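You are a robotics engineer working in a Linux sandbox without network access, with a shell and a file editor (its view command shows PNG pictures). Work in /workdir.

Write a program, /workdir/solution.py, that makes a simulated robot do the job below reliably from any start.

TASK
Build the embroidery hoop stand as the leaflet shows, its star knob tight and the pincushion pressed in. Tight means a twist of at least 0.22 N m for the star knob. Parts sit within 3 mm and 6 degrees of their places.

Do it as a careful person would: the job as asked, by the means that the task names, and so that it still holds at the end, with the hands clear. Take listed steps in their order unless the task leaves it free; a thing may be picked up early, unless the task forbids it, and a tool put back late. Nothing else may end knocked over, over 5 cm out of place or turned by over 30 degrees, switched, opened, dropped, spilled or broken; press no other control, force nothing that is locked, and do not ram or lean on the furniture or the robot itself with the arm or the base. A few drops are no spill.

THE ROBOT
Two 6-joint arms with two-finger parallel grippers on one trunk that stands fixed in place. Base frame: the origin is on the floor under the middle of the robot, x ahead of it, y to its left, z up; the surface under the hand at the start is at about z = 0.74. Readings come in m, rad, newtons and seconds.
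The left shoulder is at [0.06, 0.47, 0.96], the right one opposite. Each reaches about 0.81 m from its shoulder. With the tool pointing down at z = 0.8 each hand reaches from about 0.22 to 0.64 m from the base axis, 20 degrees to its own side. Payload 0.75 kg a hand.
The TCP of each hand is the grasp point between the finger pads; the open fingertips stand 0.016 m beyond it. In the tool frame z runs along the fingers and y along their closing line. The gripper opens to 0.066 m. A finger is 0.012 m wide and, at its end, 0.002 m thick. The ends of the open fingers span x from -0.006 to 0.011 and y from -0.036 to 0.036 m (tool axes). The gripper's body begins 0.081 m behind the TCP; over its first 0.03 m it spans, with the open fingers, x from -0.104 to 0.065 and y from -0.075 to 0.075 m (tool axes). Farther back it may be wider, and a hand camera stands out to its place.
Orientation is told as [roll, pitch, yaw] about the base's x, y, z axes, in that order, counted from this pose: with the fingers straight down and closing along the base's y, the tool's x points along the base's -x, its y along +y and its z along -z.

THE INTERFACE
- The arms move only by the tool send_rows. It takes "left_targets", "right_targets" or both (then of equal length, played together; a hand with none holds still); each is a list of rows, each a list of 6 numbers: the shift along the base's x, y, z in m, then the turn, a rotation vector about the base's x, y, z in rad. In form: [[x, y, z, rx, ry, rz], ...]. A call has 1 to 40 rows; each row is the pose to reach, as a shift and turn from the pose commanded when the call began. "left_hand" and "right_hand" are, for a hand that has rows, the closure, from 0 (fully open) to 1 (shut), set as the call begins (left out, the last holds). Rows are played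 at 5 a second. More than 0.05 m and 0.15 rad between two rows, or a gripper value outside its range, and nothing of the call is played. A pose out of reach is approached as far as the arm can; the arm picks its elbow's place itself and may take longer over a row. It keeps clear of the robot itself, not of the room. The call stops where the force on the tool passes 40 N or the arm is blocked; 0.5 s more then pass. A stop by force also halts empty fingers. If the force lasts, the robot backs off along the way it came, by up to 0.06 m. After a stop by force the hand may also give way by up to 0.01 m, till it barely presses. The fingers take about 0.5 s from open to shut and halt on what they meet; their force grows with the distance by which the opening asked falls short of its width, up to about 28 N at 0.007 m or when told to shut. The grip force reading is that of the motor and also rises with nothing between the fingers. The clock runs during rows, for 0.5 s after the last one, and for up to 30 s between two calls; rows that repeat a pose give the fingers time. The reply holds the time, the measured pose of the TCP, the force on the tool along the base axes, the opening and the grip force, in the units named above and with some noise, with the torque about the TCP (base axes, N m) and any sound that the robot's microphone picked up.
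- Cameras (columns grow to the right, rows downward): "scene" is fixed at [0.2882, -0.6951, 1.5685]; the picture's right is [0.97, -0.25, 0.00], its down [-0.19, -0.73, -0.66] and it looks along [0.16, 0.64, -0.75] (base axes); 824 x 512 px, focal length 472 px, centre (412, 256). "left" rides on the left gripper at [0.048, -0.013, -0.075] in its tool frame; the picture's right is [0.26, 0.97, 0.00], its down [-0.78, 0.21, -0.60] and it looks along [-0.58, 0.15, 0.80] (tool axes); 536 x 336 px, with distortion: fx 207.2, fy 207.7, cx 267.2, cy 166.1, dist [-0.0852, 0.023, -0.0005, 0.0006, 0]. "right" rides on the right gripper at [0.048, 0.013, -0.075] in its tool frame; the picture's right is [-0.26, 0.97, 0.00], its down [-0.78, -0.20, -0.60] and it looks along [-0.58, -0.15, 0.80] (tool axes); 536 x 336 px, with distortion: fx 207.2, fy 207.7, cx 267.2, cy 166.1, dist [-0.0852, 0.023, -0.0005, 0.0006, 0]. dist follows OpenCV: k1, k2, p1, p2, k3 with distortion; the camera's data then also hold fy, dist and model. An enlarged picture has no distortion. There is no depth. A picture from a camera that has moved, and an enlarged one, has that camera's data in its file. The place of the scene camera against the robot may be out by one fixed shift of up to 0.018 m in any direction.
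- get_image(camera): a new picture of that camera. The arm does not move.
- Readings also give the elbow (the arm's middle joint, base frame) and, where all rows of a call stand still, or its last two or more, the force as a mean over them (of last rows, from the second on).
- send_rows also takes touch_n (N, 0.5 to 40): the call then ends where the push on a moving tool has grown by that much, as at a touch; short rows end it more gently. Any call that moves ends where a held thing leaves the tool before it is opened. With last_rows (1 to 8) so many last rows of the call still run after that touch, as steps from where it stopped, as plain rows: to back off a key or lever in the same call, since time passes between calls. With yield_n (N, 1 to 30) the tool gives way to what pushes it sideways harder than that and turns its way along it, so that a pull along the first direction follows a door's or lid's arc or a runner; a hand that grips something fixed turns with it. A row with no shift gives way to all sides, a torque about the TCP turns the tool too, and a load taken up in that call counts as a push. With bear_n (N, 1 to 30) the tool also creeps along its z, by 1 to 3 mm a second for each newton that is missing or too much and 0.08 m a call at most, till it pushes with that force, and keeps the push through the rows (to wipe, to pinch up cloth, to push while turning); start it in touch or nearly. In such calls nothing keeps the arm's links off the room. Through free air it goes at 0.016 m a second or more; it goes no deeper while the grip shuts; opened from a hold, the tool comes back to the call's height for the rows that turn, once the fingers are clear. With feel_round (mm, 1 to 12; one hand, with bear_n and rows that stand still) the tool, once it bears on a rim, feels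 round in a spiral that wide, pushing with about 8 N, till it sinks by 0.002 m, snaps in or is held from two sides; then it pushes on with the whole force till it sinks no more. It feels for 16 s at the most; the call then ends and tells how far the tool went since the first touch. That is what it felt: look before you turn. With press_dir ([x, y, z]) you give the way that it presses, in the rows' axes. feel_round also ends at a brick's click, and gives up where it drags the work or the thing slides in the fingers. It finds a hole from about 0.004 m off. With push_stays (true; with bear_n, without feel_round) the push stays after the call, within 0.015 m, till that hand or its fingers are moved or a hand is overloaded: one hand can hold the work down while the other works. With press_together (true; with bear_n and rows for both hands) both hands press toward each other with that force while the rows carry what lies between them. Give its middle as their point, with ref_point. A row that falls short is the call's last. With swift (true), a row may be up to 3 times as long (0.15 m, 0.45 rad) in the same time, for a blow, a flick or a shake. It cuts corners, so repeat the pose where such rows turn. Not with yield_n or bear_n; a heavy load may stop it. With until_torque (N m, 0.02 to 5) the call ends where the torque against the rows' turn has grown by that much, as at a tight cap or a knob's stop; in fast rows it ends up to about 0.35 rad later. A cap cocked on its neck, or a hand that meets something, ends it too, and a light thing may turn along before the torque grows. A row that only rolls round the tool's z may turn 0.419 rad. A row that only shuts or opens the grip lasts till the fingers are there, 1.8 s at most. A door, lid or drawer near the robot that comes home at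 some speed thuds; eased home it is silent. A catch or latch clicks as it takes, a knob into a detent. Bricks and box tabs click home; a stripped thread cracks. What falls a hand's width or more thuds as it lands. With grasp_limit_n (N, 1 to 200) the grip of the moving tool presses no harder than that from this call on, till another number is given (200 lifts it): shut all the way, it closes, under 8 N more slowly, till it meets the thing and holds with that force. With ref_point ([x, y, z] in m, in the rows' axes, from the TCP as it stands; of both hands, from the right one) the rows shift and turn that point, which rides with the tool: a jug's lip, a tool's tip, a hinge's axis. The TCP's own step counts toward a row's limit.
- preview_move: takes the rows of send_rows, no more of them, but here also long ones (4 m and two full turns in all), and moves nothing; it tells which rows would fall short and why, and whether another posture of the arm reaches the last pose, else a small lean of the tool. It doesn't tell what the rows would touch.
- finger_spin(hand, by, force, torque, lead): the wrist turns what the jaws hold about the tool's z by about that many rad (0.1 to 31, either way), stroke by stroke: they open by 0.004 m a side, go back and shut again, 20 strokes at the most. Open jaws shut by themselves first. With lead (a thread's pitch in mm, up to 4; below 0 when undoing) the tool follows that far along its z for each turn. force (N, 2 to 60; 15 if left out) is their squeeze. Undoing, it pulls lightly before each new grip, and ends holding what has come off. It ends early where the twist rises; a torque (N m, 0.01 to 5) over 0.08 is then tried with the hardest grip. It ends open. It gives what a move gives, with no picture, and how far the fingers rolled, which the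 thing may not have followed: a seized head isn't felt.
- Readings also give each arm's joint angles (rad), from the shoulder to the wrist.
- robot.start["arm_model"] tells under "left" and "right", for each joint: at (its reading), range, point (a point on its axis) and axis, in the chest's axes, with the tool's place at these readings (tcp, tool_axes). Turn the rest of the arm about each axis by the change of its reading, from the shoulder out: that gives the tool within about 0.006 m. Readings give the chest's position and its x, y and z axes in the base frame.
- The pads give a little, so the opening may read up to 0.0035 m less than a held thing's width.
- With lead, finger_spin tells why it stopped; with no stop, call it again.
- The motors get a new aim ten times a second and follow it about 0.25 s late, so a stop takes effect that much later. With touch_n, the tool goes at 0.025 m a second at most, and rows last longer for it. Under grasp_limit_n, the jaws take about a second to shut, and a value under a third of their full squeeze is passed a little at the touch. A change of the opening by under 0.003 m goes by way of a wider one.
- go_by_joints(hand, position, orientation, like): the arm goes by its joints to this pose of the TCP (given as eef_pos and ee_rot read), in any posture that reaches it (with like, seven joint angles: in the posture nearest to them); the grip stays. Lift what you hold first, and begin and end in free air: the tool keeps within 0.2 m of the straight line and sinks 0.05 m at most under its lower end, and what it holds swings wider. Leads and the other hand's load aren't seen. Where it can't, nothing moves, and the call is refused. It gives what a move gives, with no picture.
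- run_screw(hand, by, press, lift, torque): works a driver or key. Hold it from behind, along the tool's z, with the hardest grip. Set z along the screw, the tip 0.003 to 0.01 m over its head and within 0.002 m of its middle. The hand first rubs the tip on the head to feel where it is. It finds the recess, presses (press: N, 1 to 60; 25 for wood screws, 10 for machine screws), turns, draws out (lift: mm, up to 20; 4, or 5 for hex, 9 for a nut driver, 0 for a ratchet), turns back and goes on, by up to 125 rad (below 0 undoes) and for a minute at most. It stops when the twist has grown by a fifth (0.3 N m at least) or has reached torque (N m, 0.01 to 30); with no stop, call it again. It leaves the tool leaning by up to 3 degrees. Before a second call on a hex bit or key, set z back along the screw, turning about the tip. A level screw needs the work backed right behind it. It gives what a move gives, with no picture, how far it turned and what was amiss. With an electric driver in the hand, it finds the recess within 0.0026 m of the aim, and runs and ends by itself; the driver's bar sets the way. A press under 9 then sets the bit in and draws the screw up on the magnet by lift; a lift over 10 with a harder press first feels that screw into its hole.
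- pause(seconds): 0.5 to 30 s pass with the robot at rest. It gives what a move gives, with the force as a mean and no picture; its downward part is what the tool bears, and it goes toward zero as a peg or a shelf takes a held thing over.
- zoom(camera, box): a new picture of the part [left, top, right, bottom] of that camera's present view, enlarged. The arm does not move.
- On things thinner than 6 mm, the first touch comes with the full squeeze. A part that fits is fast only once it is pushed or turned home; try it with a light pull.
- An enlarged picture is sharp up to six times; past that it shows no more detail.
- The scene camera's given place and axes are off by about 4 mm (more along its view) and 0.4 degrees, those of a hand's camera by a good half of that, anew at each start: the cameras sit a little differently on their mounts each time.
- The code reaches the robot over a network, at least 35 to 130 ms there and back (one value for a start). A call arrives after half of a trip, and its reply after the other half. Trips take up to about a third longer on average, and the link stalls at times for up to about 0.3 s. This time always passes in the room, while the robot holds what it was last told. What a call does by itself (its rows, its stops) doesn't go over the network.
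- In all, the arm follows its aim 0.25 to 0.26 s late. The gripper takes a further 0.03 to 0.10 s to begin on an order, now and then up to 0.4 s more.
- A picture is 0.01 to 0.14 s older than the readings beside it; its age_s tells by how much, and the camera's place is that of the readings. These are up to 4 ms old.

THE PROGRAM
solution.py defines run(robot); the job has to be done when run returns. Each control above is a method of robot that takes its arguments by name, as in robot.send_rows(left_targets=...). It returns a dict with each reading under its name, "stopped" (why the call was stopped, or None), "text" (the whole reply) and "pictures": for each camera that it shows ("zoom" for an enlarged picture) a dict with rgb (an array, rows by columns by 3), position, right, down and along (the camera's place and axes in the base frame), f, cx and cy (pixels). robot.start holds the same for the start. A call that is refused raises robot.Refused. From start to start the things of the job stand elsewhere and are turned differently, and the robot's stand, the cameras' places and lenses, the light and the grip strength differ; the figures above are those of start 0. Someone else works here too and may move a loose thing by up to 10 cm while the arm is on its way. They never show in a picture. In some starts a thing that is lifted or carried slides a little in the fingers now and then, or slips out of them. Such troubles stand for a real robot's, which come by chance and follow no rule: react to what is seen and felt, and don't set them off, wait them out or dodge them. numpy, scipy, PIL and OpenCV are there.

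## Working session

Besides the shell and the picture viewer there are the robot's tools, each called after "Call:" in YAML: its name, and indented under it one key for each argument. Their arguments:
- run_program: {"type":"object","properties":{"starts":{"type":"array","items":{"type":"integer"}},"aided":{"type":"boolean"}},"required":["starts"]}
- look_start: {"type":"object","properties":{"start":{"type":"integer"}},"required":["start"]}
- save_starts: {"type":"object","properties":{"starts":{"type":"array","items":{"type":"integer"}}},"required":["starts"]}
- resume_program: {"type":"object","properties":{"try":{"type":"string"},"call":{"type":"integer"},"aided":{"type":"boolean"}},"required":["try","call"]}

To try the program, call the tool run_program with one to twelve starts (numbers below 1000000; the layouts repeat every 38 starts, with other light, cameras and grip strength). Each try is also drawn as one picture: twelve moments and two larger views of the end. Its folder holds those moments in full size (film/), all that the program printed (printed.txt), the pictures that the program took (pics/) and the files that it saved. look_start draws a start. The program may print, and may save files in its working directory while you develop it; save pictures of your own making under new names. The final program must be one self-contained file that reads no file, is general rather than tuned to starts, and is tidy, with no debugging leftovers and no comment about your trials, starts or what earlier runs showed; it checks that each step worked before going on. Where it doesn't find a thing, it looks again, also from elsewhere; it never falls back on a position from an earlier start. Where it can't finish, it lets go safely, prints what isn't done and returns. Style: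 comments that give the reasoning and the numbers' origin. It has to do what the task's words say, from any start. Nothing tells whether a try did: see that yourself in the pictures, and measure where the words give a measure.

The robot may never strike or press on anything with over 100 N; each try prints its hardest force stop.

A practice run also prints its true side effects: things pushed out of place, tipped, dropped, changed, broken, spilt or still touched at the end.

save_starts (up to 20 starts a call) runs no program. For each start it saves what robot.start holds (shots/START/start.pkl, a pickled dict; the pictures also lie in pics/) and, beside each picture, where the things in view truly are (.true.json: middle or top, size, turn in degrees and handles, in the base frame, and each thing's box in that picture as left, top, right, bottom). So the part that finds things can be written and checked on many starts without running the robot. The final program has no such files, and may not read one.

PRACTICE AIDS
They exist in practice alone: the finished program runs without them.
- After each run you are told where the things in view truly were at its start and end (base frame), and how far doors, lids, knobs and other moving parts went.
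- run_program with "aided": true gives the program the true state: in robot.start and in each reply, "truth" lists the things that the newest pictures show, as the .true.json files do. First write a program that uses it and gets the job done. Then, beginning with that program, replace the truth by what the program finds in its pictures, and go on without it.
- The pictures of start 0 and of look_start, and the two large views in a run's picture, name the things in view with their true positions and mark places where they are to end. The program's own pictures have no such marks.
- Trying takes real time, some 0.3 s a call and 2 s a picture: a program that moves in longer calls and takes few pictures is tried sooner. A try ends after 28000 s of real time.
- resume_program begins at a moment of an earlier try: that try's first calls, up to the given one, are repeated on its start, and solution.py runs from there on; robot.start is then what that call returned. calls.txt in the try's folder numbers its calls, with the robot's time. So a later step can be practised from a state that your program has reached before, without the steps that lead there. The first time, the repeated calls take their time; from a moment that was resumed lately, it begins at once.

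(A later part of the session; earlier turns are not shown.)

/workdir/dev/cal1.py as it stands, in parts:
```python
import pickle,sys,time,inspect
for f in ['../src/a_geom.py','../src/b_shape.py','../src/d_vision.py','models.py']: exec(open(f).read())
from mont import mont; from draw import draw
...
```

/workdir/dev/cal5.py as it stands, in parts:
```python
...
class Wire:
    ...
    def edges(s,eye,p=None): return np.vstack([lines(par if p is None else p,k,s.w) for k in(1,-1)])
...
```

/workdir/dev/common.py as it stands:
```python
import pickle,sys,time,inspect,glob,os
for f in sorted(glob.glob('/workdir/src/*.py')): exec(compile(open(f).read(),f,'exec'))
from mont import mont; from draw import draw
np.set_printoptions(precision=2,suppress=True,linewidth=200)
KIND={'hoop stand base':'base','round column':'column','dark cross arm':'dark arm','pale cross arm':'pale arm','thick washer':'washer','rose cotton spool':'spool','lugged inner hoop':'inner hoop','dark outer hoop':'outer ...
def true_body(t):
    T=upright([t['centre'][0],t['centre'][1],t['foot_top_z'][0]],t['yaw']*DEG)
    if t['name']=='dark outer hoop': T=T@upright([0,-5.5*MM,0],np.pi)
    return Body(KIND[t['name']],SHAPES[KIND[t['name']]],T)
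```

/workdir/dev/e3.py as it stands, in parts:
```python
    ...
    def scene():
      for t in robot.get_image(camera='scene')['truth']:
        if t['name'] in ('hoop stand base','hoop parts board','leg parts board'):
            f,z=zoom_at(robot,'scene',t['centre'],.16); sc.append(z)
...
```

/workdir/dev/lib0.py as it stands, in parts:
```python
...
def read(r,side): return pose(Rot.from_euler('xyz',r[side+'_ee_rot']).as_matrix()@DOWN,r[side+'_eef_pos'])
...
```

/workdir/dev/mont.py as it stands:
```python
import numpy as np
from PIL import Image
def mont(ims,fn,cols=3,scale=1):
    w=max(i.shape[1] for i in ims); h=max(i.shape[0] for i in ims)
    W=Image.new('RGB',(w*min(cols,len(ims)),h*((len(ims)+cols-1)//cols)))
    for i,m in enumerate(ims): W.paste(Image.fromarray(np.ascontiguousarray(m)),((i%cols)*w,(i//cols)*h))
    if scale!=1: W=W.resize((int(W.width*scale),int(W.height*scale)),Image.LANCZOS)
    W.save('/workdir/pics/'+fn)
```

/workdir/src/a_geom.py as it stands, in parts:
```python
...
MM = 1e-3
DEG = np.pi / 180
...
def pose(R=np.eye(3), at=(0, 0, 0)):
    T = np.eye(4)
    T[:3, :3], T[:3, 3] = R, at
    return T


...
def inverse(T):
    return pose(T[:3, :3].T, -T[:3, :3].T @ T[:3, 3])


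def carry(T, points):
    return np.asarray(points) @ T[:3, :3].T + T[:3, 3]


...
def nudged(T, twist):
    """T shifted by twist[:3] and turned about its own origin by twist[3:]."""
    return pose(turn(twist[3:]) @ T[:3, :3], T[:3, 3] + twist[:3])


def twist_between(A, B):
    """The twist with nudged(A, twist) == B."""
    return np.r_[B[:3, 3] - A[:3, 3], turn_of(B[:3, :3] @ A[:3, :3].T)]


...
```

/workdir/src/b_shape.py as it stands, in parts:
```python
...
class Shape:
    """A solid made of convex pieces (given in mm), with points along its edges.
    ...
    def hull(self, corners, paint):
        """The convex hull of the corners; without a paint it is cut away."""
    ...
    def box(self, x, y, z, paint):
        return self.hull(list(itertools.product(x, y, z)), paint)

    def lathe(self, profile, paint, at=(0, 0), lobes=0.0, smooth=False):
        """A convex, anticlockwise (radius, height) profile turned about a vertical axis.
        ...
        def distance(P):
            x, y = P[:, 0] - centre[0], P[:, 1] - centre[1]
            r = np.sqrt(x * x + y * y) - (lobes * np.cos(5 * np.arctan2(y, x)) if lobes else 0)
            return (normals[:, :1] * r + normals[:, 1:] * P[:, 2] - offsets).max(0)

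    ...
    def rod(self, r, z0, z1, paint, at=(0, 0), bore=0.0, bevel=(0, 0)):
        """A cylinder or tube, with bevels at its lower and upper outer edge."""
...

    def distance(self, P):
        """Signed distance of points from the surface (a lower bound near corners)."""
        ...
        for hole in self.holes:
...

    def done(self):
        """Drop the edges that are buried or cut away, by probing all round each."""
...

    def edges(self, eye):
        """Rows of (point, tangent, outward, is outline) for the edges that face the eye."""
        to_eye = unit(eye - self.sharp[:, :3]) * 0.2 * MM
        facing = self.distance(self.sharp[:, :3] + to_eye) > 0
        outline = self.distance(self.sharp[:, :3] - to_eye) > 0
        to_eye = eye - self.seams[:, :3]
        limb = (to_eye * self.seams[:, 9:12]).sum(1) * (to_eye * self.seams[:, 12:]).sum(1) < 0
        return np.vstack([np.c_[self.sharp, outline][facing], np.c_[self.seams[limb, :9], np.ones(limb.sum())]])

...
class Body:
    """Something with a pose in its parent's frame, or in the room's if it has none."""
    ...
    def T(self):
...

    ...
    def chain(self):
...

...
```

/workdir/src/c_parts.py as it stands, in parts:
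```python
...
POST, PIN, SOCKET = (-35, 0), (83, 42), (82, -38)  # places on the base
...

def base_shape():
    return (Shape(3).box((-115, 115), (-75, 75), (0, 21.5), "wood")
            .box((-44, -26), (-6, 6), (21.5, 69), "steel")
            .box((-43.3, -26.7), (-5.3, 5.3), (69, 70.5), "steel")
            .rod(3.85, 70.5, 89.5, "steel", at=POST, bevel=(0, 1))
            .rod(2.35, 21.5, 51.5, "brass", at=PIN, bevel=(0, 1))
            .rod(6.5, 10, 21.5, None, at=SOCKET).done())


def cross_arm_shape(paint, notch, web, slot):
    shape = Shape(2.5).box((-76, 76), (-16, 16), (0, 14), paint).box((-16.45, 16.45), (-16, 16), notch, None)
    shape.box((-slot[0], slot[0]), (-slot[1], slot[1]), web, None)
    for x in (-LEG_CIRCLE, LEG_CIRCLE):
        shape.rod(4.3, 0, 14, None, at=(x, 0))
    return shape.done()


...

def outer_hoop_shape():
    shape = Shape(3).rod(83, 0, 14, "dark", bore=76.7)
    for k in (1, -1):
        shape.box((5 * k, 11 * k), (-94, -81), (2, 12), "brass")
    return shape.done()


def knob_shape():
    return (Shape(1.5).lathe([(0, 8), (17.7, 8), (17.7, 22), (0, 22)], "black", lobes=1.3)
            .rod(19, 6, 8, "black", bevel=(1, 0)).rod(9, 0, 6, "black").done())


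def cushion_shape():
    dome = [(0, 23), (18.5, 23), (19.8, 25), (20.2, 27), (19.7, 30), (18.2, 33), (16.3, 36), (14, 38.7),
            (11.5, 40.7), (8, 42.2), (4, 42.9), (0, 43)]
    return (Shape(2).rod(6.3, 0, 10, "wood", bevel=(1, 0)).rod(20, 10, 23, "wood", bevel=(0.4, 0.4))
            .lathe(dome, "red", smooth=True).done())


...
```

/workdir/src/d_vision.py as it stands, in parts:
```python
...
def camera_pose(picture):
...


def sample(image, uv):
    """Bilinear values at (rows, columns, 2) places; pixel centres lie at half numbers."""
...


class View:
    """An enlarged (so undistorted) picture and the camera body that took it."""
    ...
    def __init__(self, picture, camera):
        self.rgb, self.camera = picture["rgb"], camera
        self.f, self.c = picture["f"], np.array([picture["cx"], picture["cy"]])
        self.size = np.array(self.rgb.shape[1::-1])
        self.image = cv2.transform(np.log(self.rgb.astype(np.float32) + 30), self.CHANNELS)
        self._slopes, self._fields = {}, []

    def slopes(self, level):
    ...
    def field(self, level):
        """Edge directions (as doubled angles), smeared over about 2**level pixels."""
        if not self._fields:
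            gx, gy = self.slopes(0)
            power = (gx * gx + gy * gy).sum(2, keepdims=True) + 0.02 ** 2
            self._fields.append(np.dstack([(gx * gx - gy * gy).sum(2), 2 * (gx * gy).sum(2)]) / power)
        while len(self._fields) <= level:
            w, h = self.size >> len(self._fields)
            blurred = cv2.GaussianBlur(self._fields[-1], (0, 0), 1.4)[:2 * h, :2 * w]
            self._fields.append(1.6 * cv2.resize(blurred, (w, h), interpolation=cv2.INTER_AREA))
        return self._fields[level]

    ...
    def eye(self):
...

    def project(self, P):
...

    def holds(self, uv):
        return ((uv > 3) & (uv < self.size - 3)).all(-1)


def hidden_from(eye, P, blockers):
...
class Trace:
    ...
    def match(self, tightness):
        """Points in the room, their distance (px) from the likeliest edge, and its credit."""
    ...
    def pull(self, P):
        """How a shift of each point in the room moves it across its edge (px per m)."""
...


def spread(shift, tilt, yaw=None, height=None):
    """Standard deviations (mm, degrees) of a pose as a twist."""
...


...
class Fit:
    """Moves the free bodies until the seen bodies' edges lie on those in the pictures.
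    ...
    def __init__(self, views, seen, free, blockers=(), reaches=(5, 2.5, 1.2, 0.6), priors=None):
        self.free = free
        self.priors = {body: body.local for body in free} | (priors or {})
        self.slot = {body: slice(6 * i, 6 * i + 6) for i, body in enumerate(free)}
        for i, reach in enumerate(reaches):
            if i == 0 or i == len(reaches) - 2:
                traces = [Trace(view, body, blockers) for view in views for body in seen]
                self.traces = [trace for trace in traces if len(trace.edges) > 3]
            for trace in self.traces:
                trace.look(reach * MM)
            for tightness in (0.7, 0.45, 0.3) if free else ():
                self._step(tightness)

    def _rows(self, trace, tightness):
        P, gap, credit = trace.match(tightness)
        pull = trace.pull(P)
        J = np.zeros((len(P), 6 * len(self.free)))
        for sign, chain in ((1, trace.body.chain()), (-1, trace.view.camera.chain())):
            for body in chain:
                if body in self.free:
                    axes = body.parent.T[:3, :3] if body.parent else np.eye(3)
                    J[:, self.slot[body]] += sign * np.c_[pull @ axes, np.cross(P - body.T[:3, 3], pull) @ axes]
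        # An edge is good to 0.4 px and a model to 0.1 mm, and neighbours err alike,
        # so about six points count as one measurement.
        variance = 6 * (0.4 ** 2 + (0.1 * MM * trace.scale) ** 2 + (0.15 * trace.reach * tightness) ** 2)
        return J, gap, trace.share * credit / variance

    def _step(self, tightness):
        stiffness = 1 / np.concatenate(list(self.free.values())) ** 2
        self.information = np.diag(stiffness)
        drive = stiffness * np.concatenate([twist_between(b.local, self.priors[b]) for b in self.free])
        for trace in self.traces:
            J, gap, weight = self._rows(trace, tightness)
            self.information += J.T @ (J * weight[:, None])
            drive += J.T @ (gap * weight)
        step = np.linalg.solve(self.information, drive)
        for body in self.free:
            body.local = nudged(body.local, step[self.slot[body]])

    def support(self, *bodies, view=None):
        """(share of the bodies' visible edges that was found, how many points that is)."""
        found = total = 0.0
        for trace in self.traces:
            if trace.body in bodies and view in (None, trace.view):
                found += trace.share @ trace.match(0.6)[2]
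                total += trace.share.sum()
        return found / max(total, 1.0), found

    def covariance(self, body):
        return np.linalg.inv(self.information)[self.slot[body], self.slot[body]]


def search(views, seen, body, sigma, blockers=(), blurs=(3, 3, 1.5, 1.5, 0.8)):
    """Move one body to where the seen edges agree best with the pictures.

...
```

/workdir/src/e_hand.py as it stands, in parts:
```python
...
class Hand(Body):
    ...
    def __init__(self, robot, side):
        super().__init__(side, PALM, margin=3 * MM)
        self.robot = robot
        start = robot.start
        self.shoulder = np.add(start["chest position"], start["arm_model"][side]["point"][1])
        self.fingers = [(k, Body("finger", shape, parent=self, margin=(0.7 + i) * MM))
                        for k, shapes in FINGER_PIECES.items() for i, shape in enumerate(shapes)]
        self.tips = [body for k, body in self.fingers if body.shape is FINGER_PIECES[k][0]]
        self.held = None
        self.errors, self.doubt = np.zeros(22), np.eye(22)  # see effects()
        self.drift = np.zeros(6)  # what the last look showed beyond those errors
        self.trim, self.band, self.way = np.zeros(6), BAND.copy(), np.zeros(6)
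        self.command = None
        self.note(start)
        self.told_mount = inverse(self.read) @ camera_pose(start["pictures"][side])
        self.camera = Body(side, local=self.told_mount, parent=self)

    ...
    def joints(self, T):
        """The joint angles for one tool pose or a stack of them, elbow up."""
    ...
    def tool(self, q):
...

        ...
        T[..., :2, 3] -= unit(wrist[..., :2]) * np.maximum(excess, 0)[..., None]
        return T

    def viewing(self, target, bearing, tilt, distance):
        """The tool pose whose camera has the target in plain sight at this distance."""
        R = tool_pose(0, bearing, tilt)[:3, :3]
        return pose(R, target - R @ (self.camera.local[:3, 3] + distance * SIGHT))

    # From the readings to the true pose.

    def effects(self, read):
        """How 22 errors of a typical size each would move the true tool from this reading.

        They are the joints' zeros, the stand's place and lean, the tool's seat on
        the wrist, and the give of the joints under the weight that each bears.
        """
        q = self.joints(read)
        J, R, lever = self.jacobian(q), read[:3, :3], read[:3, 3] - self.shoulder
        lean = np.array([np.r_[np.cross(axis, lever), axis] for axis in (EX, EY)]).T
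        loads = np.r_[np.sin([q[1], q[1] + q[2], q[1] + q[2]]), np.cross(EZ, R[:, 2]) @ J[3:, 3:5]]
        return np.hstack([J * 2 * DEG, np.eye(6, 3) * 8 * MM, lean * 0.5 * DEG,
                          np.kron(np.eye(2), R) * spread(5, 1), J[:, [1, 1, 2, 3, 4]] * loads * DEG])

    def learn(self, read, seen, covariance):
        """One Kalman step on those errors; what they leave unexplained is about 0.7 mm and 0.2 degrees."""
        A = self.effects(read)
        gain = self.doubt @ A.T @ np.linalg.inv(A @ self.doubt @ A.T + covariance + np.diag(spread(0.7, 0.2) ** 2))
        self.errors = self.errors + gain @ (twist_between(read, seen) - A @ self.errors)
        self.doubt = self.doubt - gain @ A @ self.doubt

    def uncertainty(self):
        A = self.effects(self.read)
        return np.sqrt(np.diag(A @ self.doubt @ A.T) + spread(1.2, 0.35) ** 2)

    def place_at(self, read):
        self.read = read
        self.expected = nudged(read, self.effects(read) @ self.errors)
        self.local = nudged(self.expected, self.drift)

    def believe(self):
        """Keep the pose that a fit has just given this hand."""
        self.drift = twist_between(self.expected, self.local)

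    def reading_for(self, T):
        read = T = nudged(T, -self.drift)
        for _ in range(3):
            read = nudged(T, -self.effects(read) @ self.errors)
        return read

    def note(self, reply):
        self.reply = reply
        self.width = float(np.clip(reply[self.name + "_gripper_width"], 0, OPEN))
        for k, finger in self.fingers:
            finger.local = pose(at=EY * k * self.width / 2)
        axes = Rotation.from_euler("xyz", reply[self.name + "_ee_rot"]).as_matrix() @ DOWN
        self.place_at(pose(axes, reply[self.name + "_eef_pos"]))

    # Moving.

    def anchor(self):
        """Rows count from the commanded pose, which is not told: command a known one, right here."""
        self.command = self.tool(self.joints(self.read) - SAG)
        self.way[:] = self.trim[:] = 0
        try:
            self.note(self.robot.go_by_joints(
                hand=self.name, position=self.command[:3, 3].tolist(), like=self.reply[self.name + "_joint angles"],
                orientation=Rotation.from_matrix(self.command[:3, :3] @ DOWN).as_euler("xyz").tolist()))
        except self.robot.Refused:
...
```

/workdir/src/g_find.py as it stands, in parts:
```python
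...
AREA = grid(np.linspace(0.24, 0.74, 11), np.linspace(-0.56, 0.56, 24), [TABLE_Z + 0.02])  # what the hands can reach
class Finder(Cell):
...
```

View /workdir/pics/a.png

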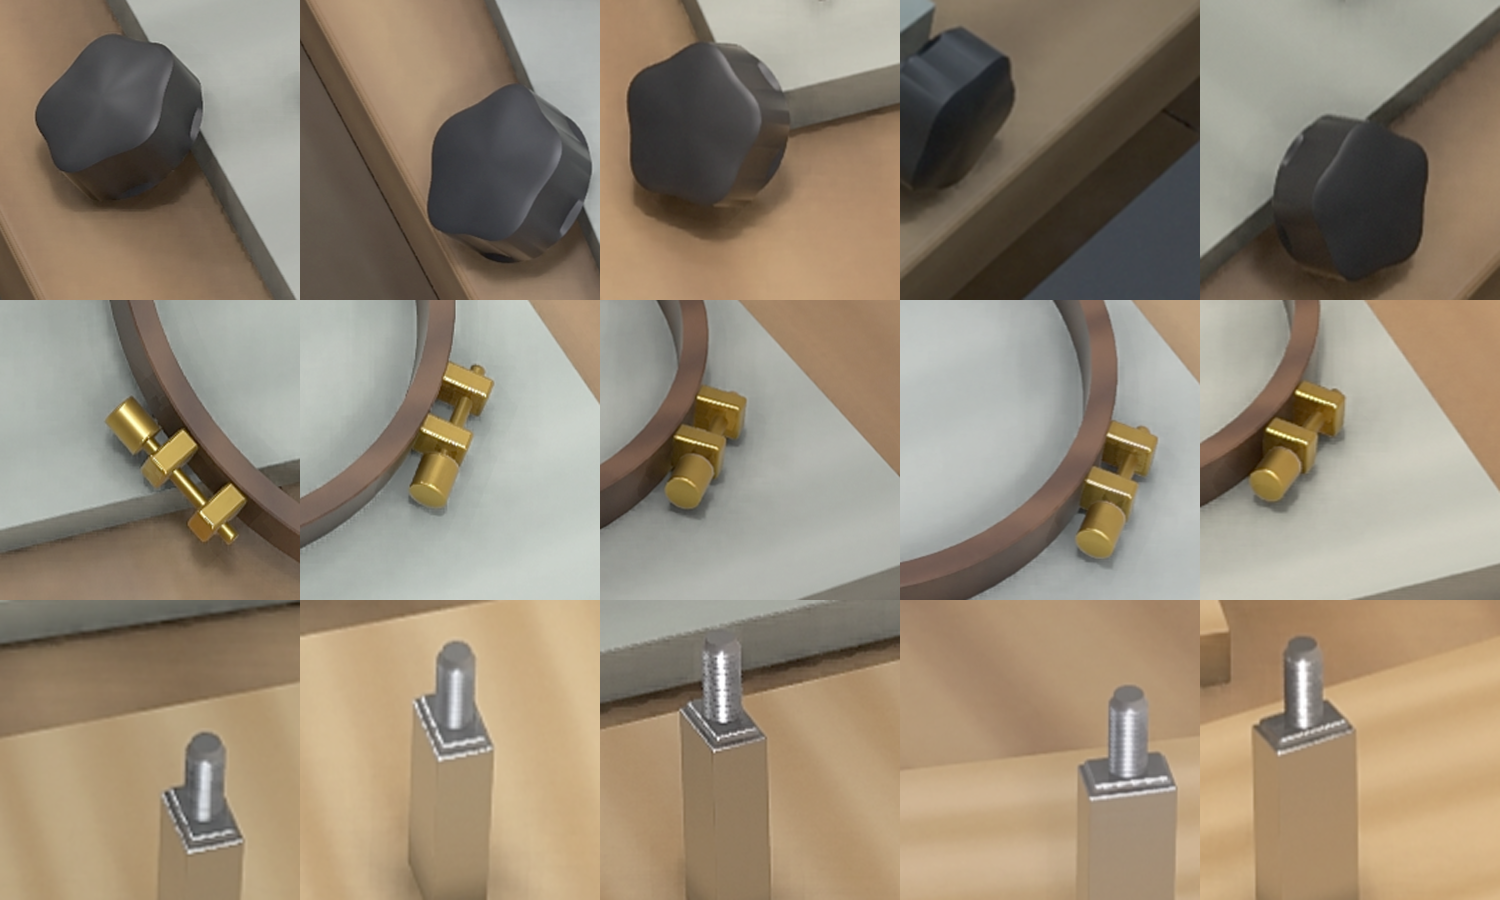

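```bash
cd /workdir/dev && cat > cal6.py <<'E'
from common import *
from scipy.spatial import cKDTree
def base(z0=2,hx=115,hy=75,px=-35,pa=9,pb=6,pt=71,ins=1.4,st=73,sr=3.9,top=91,bev=1,ax=83,ay=42,ar=2.4,at=54,sx=82,sy=-38,hr=6.5):
    return (Shape(2).box((-hx,hx),(-hy,hy),(z0,24),'w').box((px-pa,px+pa),(-pb,pb),(24,pt),'s').box((px-pa+ins,px+pa-ins),(ins-pb,pb-ins),(pt,st),'s')
      .rod(sr,st,top,'s',at=(px,0),bevel=(0,bev)).rod(ar,24,at,'b',at=(ax,ay),bevel=(0,1)).rod(hr,12,24,None,at=(sx,sy)).done())
def outer(ro=83,ri=76.7,h=14,a=5.5,b=10.5,y=94,z0=2,z1=12,h0=13.5,h1=22,hy=89,hr=4.3):
    s=Shape(1.5).rod(ro,0,h,'d',bore=ri)
    for k in (1,-1): s.box((a*k,b*k),(-y,-81),(z0,z1),'b')
    return s.hull([(SIDE*x,-hy+hr*np.cos(t),7+hr*np.sin(t)) for x in (h0,h1) for t in np.arange(8)*np.pi/4+.39],'b').done()
SIDE=1
def knob(r=17.7,lob=1.3,z=8,rd=19,zd=6,bev=.6):
    return Shape(1.).lathe([(0,z),(r,z),(r,22-bev),(r-bev,22),(0,22)],'b',lobes=lob).rod(rd,zd,z,'b').rod(9,0,zd,'b').done()
name=sys.argv[1]; fn=globals()[name]; full={'base':'hoop stand base','outer':'dark outer hoop','knob':'star knob'}[name]
par={k:float(v.default) for k,v in inspect.signature(fn).parameters.items()}; p0=dict(par); items=[]; sh=fn(**par)
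SP=spread(8,.5,1) if name!='knob' else spread(8,.5,30)
for f in sorted(glob.glob('../runs/015*/d.pkl')):
    d=pickle.load(open(f,'rb')); t=[t for t in d['truth0'] if t['name']==full]
    if not t or t[0]['tilt']>1: continue
    for x in d['pics']:
        if x['tag']!=(full if name!='knob' else 'tile'): continue
        v=View(x['pic'],Body('c',local=camera_pose(x['pic']))); b=true_body(t[0]); b.shape=sh
        if not v.holds(v.project(b.points)[0]).mean()>.8: continue
        search([v],[b],b,spread(10,.3,1),(),(8,5,3,3,1.5,1.5,.8)); F=Fit([v],[b],{b:SP},reaches=(3,2,1))
        if F.support(b)[0]>.35: items.append((v,b,b.local))
for it in range(6):
    sh=fn(**par); K=list(par); H=np.eye(len(K))/2**2; g=np.array([p0[k]-par[k] for k in K])/2**2
    trees=[]
    for k in K:
        s2=fn(**(par|{k:par[k]+1e-3})); A=np.vstack([s2.sharp[:,:3],s2.seams[:,:3]]); trees.append((A,cKDTree(A)))
    fits=[]
    for v,b,T0 in items:
        b.shape=sh
        F=Fit([v],[b],{b:SP},reaches=(3,2) if it<2 else (1.5,1) if it<4 else (1,.6),priors={b:T0}); fits.append(F)
        t=F.traces[0]; J,gap,w=F._rows(t,.5); P=carry(b.T,t.edges[:,:3]); pull=t.pull(P)@b.T[:3,:3]; D=[]
        for A,tree in trees:
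            dd,ii=tree.query(t.edges[:,:3]); dl=(A[ii]-t.edges[:,:3])*(dd<2e-5)[:,None]; D.append((dl*pull).sum(1)/1e-3)
        D=np.array(D).T; B=J.T@(D*w[:,None]); H+=D.T@(D*w[:,None])-B.T@np.linalg.solve(F.information,B); g+=D.T@(gap*w)
    for k,dl in zip(K,np.linalg.solve(H,g)): par[k]+=np.clip(dl,-1.5,1.5)
    if 'bev' in par: par['bev']=max(par['bev'],.3)
print(name,', '.join('%s=%.2f(%.2f)'%(k,par[k],s) for k,s in zip(K,np.sqrt(np.diag(np.linalg.inv(H))))),[round(float(F.support(i[1])[0]),2) for F,i in zip(fits,items)])
E
for n in base outer knob; do python cal6.py $n; done; sed -i 's/^SIDE=1/SIDE=-1/' cal6.py; python cal6.py outer
```

```text
base z0=2.69(0.05), hx=115.22(0.06), hy=75.19(0.04), px=-35.09(0.05), pa=8.89(0.05), pb=5.88(0.04), pt=71.23(0.10), ins=0.73(0.07), st=72.91(0.11), sr=3.82(0.05), top=91.51(0.14), bev=0.98(0.13), ax=82.27(0.07), ay=42.23(0.06), ar=2.81(0.04), at=54.12(0.11), sx=82.31(0.11), sy=-38.11(0.10), hr=6.57(0.07) [0.78, 0.79, 0.77, 0.71, 0.81, 0.71, 0.74, 0.75, 0.75, 0.72, 0.75, 0.78]
outer ro=83.07(0.04), ri=76.83(0.04), h=13.47(0.04), a=5.22(0.09), b=10.77(0.09), y=93.95(0.08), z0=2.32(0.22), z1=11.30(0.17), h0=13.39(0.57), h1=22.14(1.32), hy=89.26(0.43), hr=3.08(0.52) [0.81, 0.79, 0.83, 0.83, 0.82, 0.8, 0.81]
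knob r=18.11(0.08), lob=1.31(0.06), z=7.88(0.24), rd=18.61(0.12), zd=7.37(0.28), bev=0.30(0.10) [0.8, 0.83, 0.78, 0.67, 0.79, 0.75, 0.72]
outer ro=83.09(0.04), ri=76.85(0.04), h=13.48(0.04), a=5.22(0.09), b=10.77(0.09), y=93.98(0.08), z0=2.35(0.21), z1=11.33(0.15), h0=13.99(0.19), h1=24.07(0.17), hy=89.76(0.08), hr=4.54(0.06) [0.83, 0.81, 0.85, 0.86, 0.85, 0.82, 0.83]
```

```bash
cd /workdir && python - <<'E'
p='src/c_parts.py'; s=open(p).read()
a=s.index('def base_shape'); b=s.index('def cross_arm_shape')
s=s[:a]+'''def base_shape():
    return (Shape(3).box((-115, 115), (-75, 75), (2.6, 24), "wood")  # the slab stands on low feet
            .box((-44, -26), (-6, 6), (24, 71.2), "steel")
            .box((-43, -27), (-5, 5), (71.2, 73), "steel")
            .rod(3.85, 73, 91.2, "steel", at=POST, bevel=(0, 1))
            .rod(2.7, 24, 54, "brass", at=PIN, bevel=(0, 1))
            .rod(6.5, 12, 24, None, at=SOCKET).done())


'''+s[b:]
a=s.index('def outer_hoop_shape'); b=s.index('def cushion_shape')
s=s[:a]+'''def outer_hoop_shape():
    shape = Shape(3).rod(83, 0, 13.7, "dark", bore=76.8)
    for k in (1, -1):
        shape.box((5.2 * k, 10.8 * k), (-94, -81), (2.3, 11.5), "brass")
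    thumb_screw = [(x, -89.7 + 4.5 * np.cos(a), 7 + 4.5 * np.sin(a))
                   for x in (-24, -14) for a in np.arange(6) * 60 * DEG]
    return shape.hull(thumb_screw, "brass").done()


def knob_shape():
    return (Shape(1.5).lathe([(0, 8), (18, 8), (18, 22), (0, 22)], "black", lobes=1.3)
            .rod(18.6, 7, 8, "black").rod(9, 0, 7, "black").done())


'''+s[b:]
open(p,'w').write(s)
E
cd dev && cat > fake.py <<'E'
from common import *
def log(*a): print(*a)
class Fake:
    def __init__(s,start):
        s.d=pickle.load(open(f'/workdir/runs/015_start{start}/d.pkl','rb')); s.start=s.d['start']
        tr={}
        for ts in [s.d['truth0']]+[x['truth'] or [] for x in s.d['pics']]:
            for t in ts:
                if t['name'] in KIND: tr[t['name'],round(t['centre'][1]/.03) if t['name']=='hoop leg' else 0]=t
        s.truth=list(tr.values())
    def views(s,c):
        tiles=[View(x['pic'],c.scene) for x in s.d['pics'] if x['tag']=='tile']
        hv={h:[(View(x['pic'],h.camera),camera_pose(x['pic'])@inverse(h.told_mount)) for x in s.d['pics'] if x['cam']==h.name] for h in c.hands}
        for h,r in zip(c.hands,s.d['pics'][0]['reads']): h.place_at(r)
        return tiles,hv
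E
cat > t.py <<'E'
from fake import *
r=Fake(int(sys.argv[1])); c=Finder(r); tiles,hv=r.views(c)
print(c.scene.T[:3,3])
mont([cv2.resize(v.rgb,(400,248),interpolation=cv2.INTER_AREA) for v in tiles[:8]+[v for v,_ in hv[c.hands[1]]]],'a.png',4)
E
python t.py 14
```

```text
[-0.53 -1.47  2.1 ]
```

View /workdir/pics/a.png

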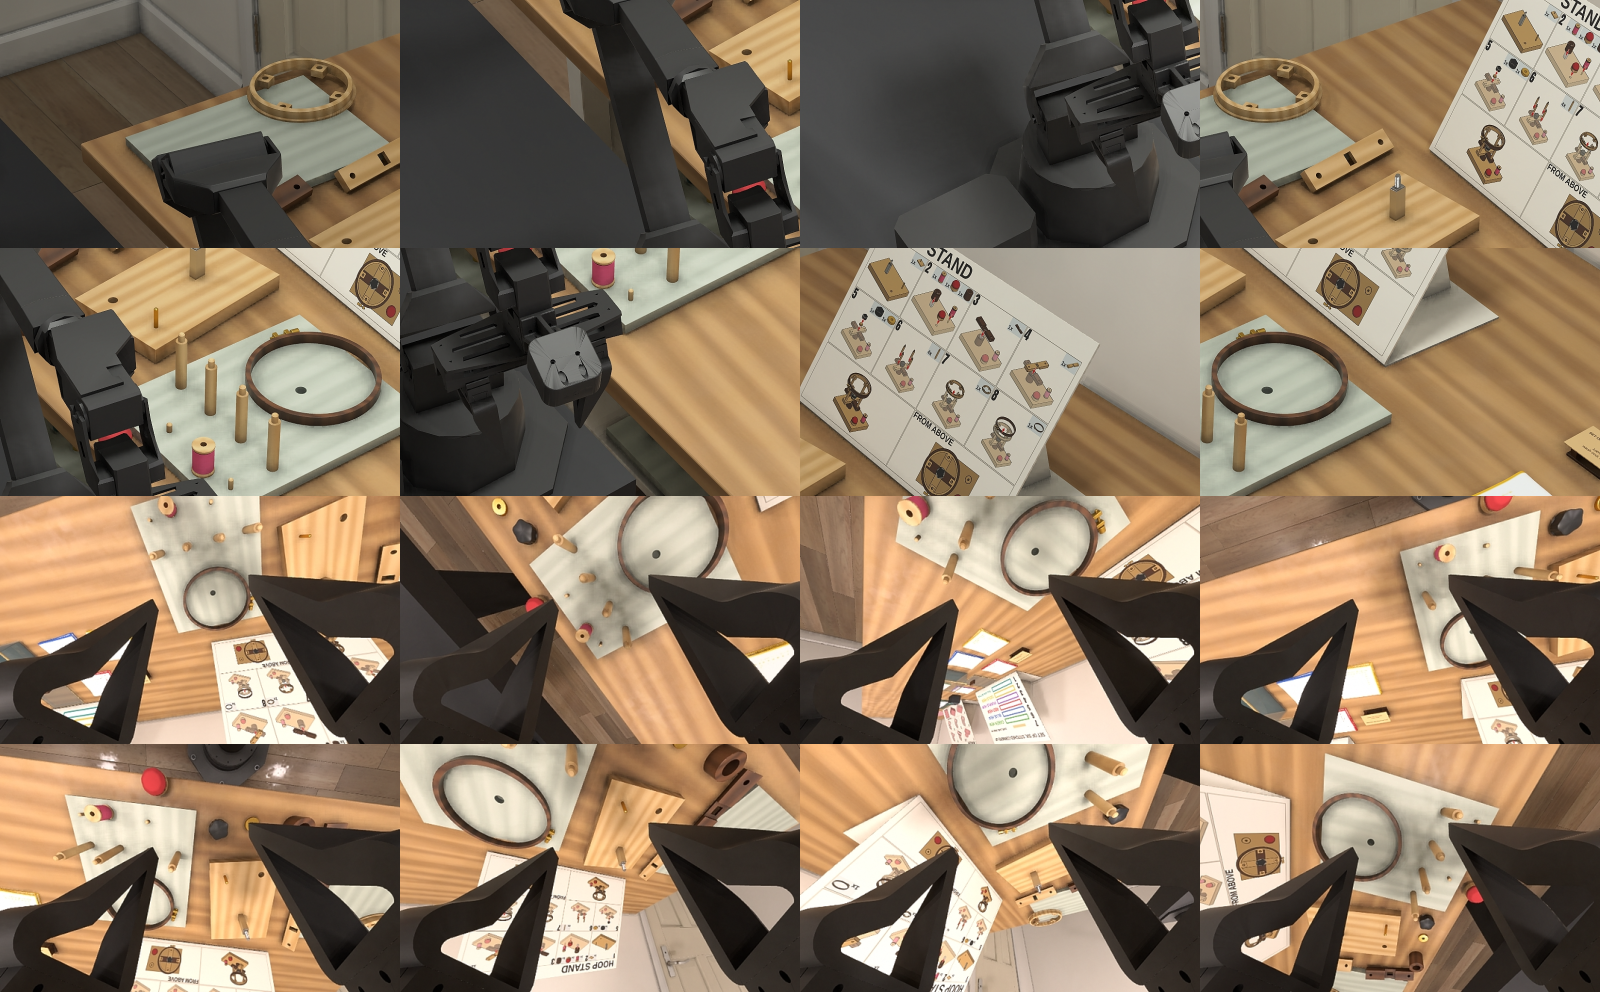

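```bash
cd /workdir && python - <<'E'
p='src/d_vision.py'; s=open(p).read()
s=s.replace('''        self._slopes, self._fields = {}, []
''','''        self.covered = np.zeros(self.rgb.shape[:2], np.uint8)  # where the robot is in the way
        self._slopes, self._fields = {}, []
''')
s=s.replace('''            self._fields.append(np.dstack([(gx * gx - gy * gy).sum(2), 2 * (gx * gy).sum(2)]) / power)
''','''            self._fields.append(np.dstack([(gx * gx - gy * gy).sum(2), 2 * (gx * gy).sum(2)]) / power)
            self._fields[0][self.covered > 0] = 0
''')
s=s.replace('''        return ((uv > 3) & (uv < self.size - 3)).all(-1)
''','''        inside = np.clip(uv, 3, self.size - 3)
        return (uv == inside).all(-1) & (self.covered[inside[..., 1].astype(int), inside[..., 0].astype(int)] == 0)

    def cover(self, points):
        """Disregard the part of the picture that the points span."""
        uv, depth = self.project(points)
        uv = uv[depth > 5 * MM].clip(-1e4, 1e4).astype(np.int32)
        if len(uv) > 2:
            outline = cv2.convexHull(uv)
            cv2.fillConvexPoly(self.covered, outline, 1)
            cv2.polylines(self.covered, [outline], True, 1, 14)
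''')
a=s.index('    def _rows(self'); b=s.index('    def support(')
s=s[:a]+'''    def _step(self, tightness):
        stiffness = 1 / np.concatenate(list(self.free.values())) ** 2
        self.information = np.diag(stiffness)
        drive = stiffness * np.concatenate([twist_between(b.local, self.priors[b]) for b in self.free])
        for trace in self.traces:
            P, gap, credit = trace.match(tightness)
            pull = trace.pull(P)
            columns, J = [], [np.zeros((len(P), 0))]
            seen, seeing = trace.body.chain(), trace.view.camera.chain()
            for body in self.free:
                sign = (body in seen) - (body in seeing)
                if sign:
                    axes = sign * (body.parent.T[:3, :3] if body.parent else np.eye(3))
                    columns += self.slot[body]
                    J += [pull @ axes, np.cross(P - body.T[:3, 3], pull) @ axes]
            J = np.hstack(J)
            # An edge is good to 0.4 px and a model to 0.1 mm, and neighbours err alike,
            # so about six points count as one measurement.
            variance = 6 * (0.4 ** 2 + (0.1 * MM * trace.scale) ** 2 + (0.15 * trace.reach * tightness) ** 2)
            weight = trace.share * credit / variance
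            self.information[np.ix_(columns, columns)] += J.T @ (J * weight[:, None])
            drive[columns] += J.T @ (gap * weight)
        step = np.linalg.solve(self.information, drive)
        for body in self.free:
            body.local = nudged(body.local, step[self.slot[body]])

'''+s[b:]
s=s.replace("self.slot = {body: slice(6 * i, 6 * i + 6) for i, body in enumerate(free)}","self.slot = {body: list(range(6 * i, 6 * i + 6)) for i, body in enumerate(free)}")
s=s.replace("np.linalg.inv(self.information)[self.slot[body], self.slot[body]]","np.linalg.inv(self.information)[np.ix_(self.slot[body], self.slot[body])]")
open(p,'w').write(s)

p='src/b_shape.py'; s=open(p).read()
s=s.replace('''    def edges(self, eye):
''','''    @functools.cached_property
    def sketch(self):
        """A few edge points with their tangents, and a few inner points with their paints."""
        rng = np.random.default_rng(0)
        lines = np.vstack([self.sharp[:, :6], rng.permutation(self.seams[:, :6])[::24]])
        lines = lines[np.linspace(0, len(lines) - 1, 64).astype(int)]
        inside = rng.uniform(self.low, self.high, (4000, 3))
        inside = inside[self.distance(inside) < -0.2 * min(self.high[2] - self.low[2], 8 * MM)][:24]
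        return lines, inside, [self.paints[i] for i in np.argmin([solid(inside) for solid in self.solids], 0)]

    def edges(self, eye):
''')
open(p,'w').write(s)

p='src/e_hand.py'; s=open(p).read()
a=s.index('    # From the readings to the true pose.'); b=s.index('    def note(self')
s=s[:a]+'''    # From the readings to the true pose.

    def flaws(self, q, errors):
        """The stand's pose, the joints' misreadings at q, and the tool's seat on the wrist.

        The 22 errors count in their typical sizes. A joint misreads by its zero
        and by its give under the weight that it bears.
        """
        _, lean, bend, roll, pitch, _ = np.moveaxis(q, -1, 0)
        out, up = np.sin(lean + bend), np.cos(lean + bend)
        give = errors[17:] * DEG
        misreading = errors[:6] * 2 * DEG + np.stack([
            0 * out, give[0] * np.sin(lean) + give[1] * out, give[2] * out,
            give[3] * out * np.sin(roll) * np.sin(pitch),
            give[4] * (up * np.sin(pitch) + out * np.cos(roll) * np.cos(pitch)), 0 * out], -1)
        stand = nudged(pose(at=self.shoulder), np.r_[errors[6:11], 0] * spread(14, 0.5, 0, 8)) @ pose(at=-self.shoulder)
        return stand, misreading, nudged(np.eye(4), errors[11:17] * spread(4, 1))

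    def truly(self, q, errors):
        stand, misreading, seat = self.flaws(q, errors)
        return stand @ self.tool(q + misreading) @ seat

    def joints_for(self, T):
        """The joints' readings at which the tool truly is at T (or at each of a stack)."""
        stand, _, seat = self.flaws(self.q, self.errors)
        q = self.joints(inverse(stand) @ T @ inverse(seat @ self.drift))
        return q - self.flaws(q - self.flaws(q, self.errors)[1], self.errors)[1]

    def effects(self, q):
        T = self.truly(q, self.errors)
        return np.array([twist_between(T, self.truly(q, self.errors + step)) for step in np.eye(22) / 100]).T * 100

    def learn(self, q, seen, covariance):
        """One Kalman step on the errors; what they leave unexplained is about 0.7 mm and 0.2 degrees."""
        A = self.effects(q)
        gain = self.doubt @ A.T @ np.linalg.inv(A @ self.doubt @ A.T + covariance + np.diag(spread(0.7, 0.2) ** 2))
        self.errors = self.errors + gain @ twist_between(self.truly(q, self.errors), seen)
        self.doubt = self.doubt - gain @ A @ self.doubt

    def uncertainty(self, q):
        A = self.effects(q)
        return np.sqrt(np.diag(A @ self.doubt @ A.T) + spread(1.2, 0.35) ** 2)

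    def place_at(self, read):
        self.q = self.joints(read)
        self.local = self.truly(self.q, self.errors) @ self.drift

    def believe(self):
        """Keep the pose that a fit has just given this hand."""
        self.drift = inverse(self.truly(self.q, self.errors)) @ self.local

'''+s[b:]
s=s.replace("np.zeros(22), np.eye(22)  # see effects()","np.zeros(22), np.eye(22)  # see flaws()").replace("self.drift = np.zeros(6)  #","self.drift = np.eye(4)  #")
s=s.replace("inverse(self.read) @ camera_pose(start","inverse(self.T) @ camera_pose(start")
open(p,'w').write(s)
E
cd dev && cat > t.py <<'E'
from fake import *
acc={}
for s in (0,1,3,5,6,7,9,10,11,12,14,17):
    r=Fake(s); c=Finder(r); tiles,hv=r.views(c)
    things=[true_body(t) for t in r.truth if t['tilt']<1]
    big=[b for b in things if b.name in('board','base','outer hoop','inner hoop')]
    search(tiles,big,c.scene,spread(15,.3),(),(12,6,6,3,3,1.5)); F=Fit(tiles,big,{c.scene:spread(15,.5)},things)
    good=[tiles]
    for h in c.hands:
        vs=[]
        for v,read in hv[h]:
            h.place_at(read); v.camera=Body('c',local=h.camera.T)
            for k,f in h.fingers: v.cover(f.points)
            search([v],things,v.camera,h.uncertainty(h.q),(),(12,6,6,3,3,1.5)); F=Fit([v],things,{v.camera:spread(10,2)},things)
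            if F.support(*things)[0]>.5: vs.append(v); h.learn(h.q,v.camera.T@inverse(h.camera.local),F.covariance(v.camera))
        good.append(vs)
    print(s,[len(g) for g in good])
    for vs in good:
        rec=[]
        for v in vs:
            uv=v.project(AREA)[0]; uv=uv[v.holds(uv)]
            if len(uv)<5: continue
            L=np.percentile(sample(v.image,uv[None])[0,:,0],70)
            for b in things:
                _,P,paints=b.shape.sketch; P=carry(b.T,P); uv=v.project(P)[0]; ok=v.holds(uv)&~hidden_from(v.eye,P,[o for o in things if o is not b])
                for col,pn,o in zip(sample(v.image,uv[None])[0],paints,ok):
                    if o: rec.append((b.name+':'+pn,col-[L,0,0]))
        w=np.median([x for n,x in rec if n=='board:green'],0)*[0,1,1]; acc.setdefault('white',[]).append(w)
        for n,x in rec: acc.setdefault(n,[]).append(x-w)
for n,x in sorted(acc.items()): print('%-18s'%n,len(x),*np.percentile(x,[15,50,85],axis=0).T)
pickle.dump(acc,open('col.pkl','wb'))
E
time python t.py
```

```text
0 [8, 8, 8]
1 [6, 8, 8]
3 [12, 8, 8]
5 [8, 8, 8]
6 [12, 8, 8]
7 [6, 8, 8]
9 [9, 8, 8]
10 [6, 8, 8]
11 [6, 8, 8]
12 [12, 8, 8]
14 [9, 8, 8]
17 [12, 8, 8]
base:wood          2725 [-0.08  0.03  0.13] [0.24 0.26 0.28] [0.19 0.21 0.25]
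board:green        3999 [-0.08  0.09  0.21] [-0.01  0.    0.01] [-0.01  0.    0.01]
column:dark        1754 [-1.09 -0.72 -0.38] [0.22 0.3  0.38] [0.03 0.08 0.17]
dark arm:dark      1968 [-0.69 -0.47 -0.28] [0.2  0.26 0.32] [-0.    0.05  0.1 ]
inner hoop:wood    2007 [-0.43 -0.08  0.14] [0.21 0.24 0.27] [0.17 0.2  0.24]
knob:black         1236 [-0.83 -0.6  -0.42] [0.02 0.03 0.05] [-0.08 -0.07 -0.05]
leg:wood           8284 [-0.43 -0.29 -0.13] [0.22 0.25 0.28] [0.18 0.21 0.24]
outer hoop:brass   111 [-0.84 -0.51 -0.13] [0.23 0.3  0.34] [0.12 0.35 0.54]
outer hoop:dark    1360 [-0.96 -0.64 -0.42] [0.17 0.22 0.28] [0.02 0.05 0.08]
pale arm:wood      1423 [-0.15  0.05  0.21] [0.22 0.24 0.27] [0.17 0.19 0.23]
pincushion:red     1119 [-0.6  -0.44 -0.32] [1.04 1.12 1.16] [-0.12 -0.1  -0.07]
pincushion:wood    1008 [-0.77 -0.51 -0.36] [0.33 1.05 1.15] [-0.11 -0.08  0.18]
spool:rose         2200 [-0.54 -0.31  0.11] [0.24 0.48 0.91] [-0.25  0.1   0.21]
washer:brass       2034 [-0.46 -0.09  0.26] [0.21 0.29 0.31] [0.4  0.5  0.58]
white              36 [0. 0. 0.] [-0.07 -0.02  0.04] [0.03 0.06 0.09]
real	0m42.419s
user	1m19.237s
sys	0m0.720s
```

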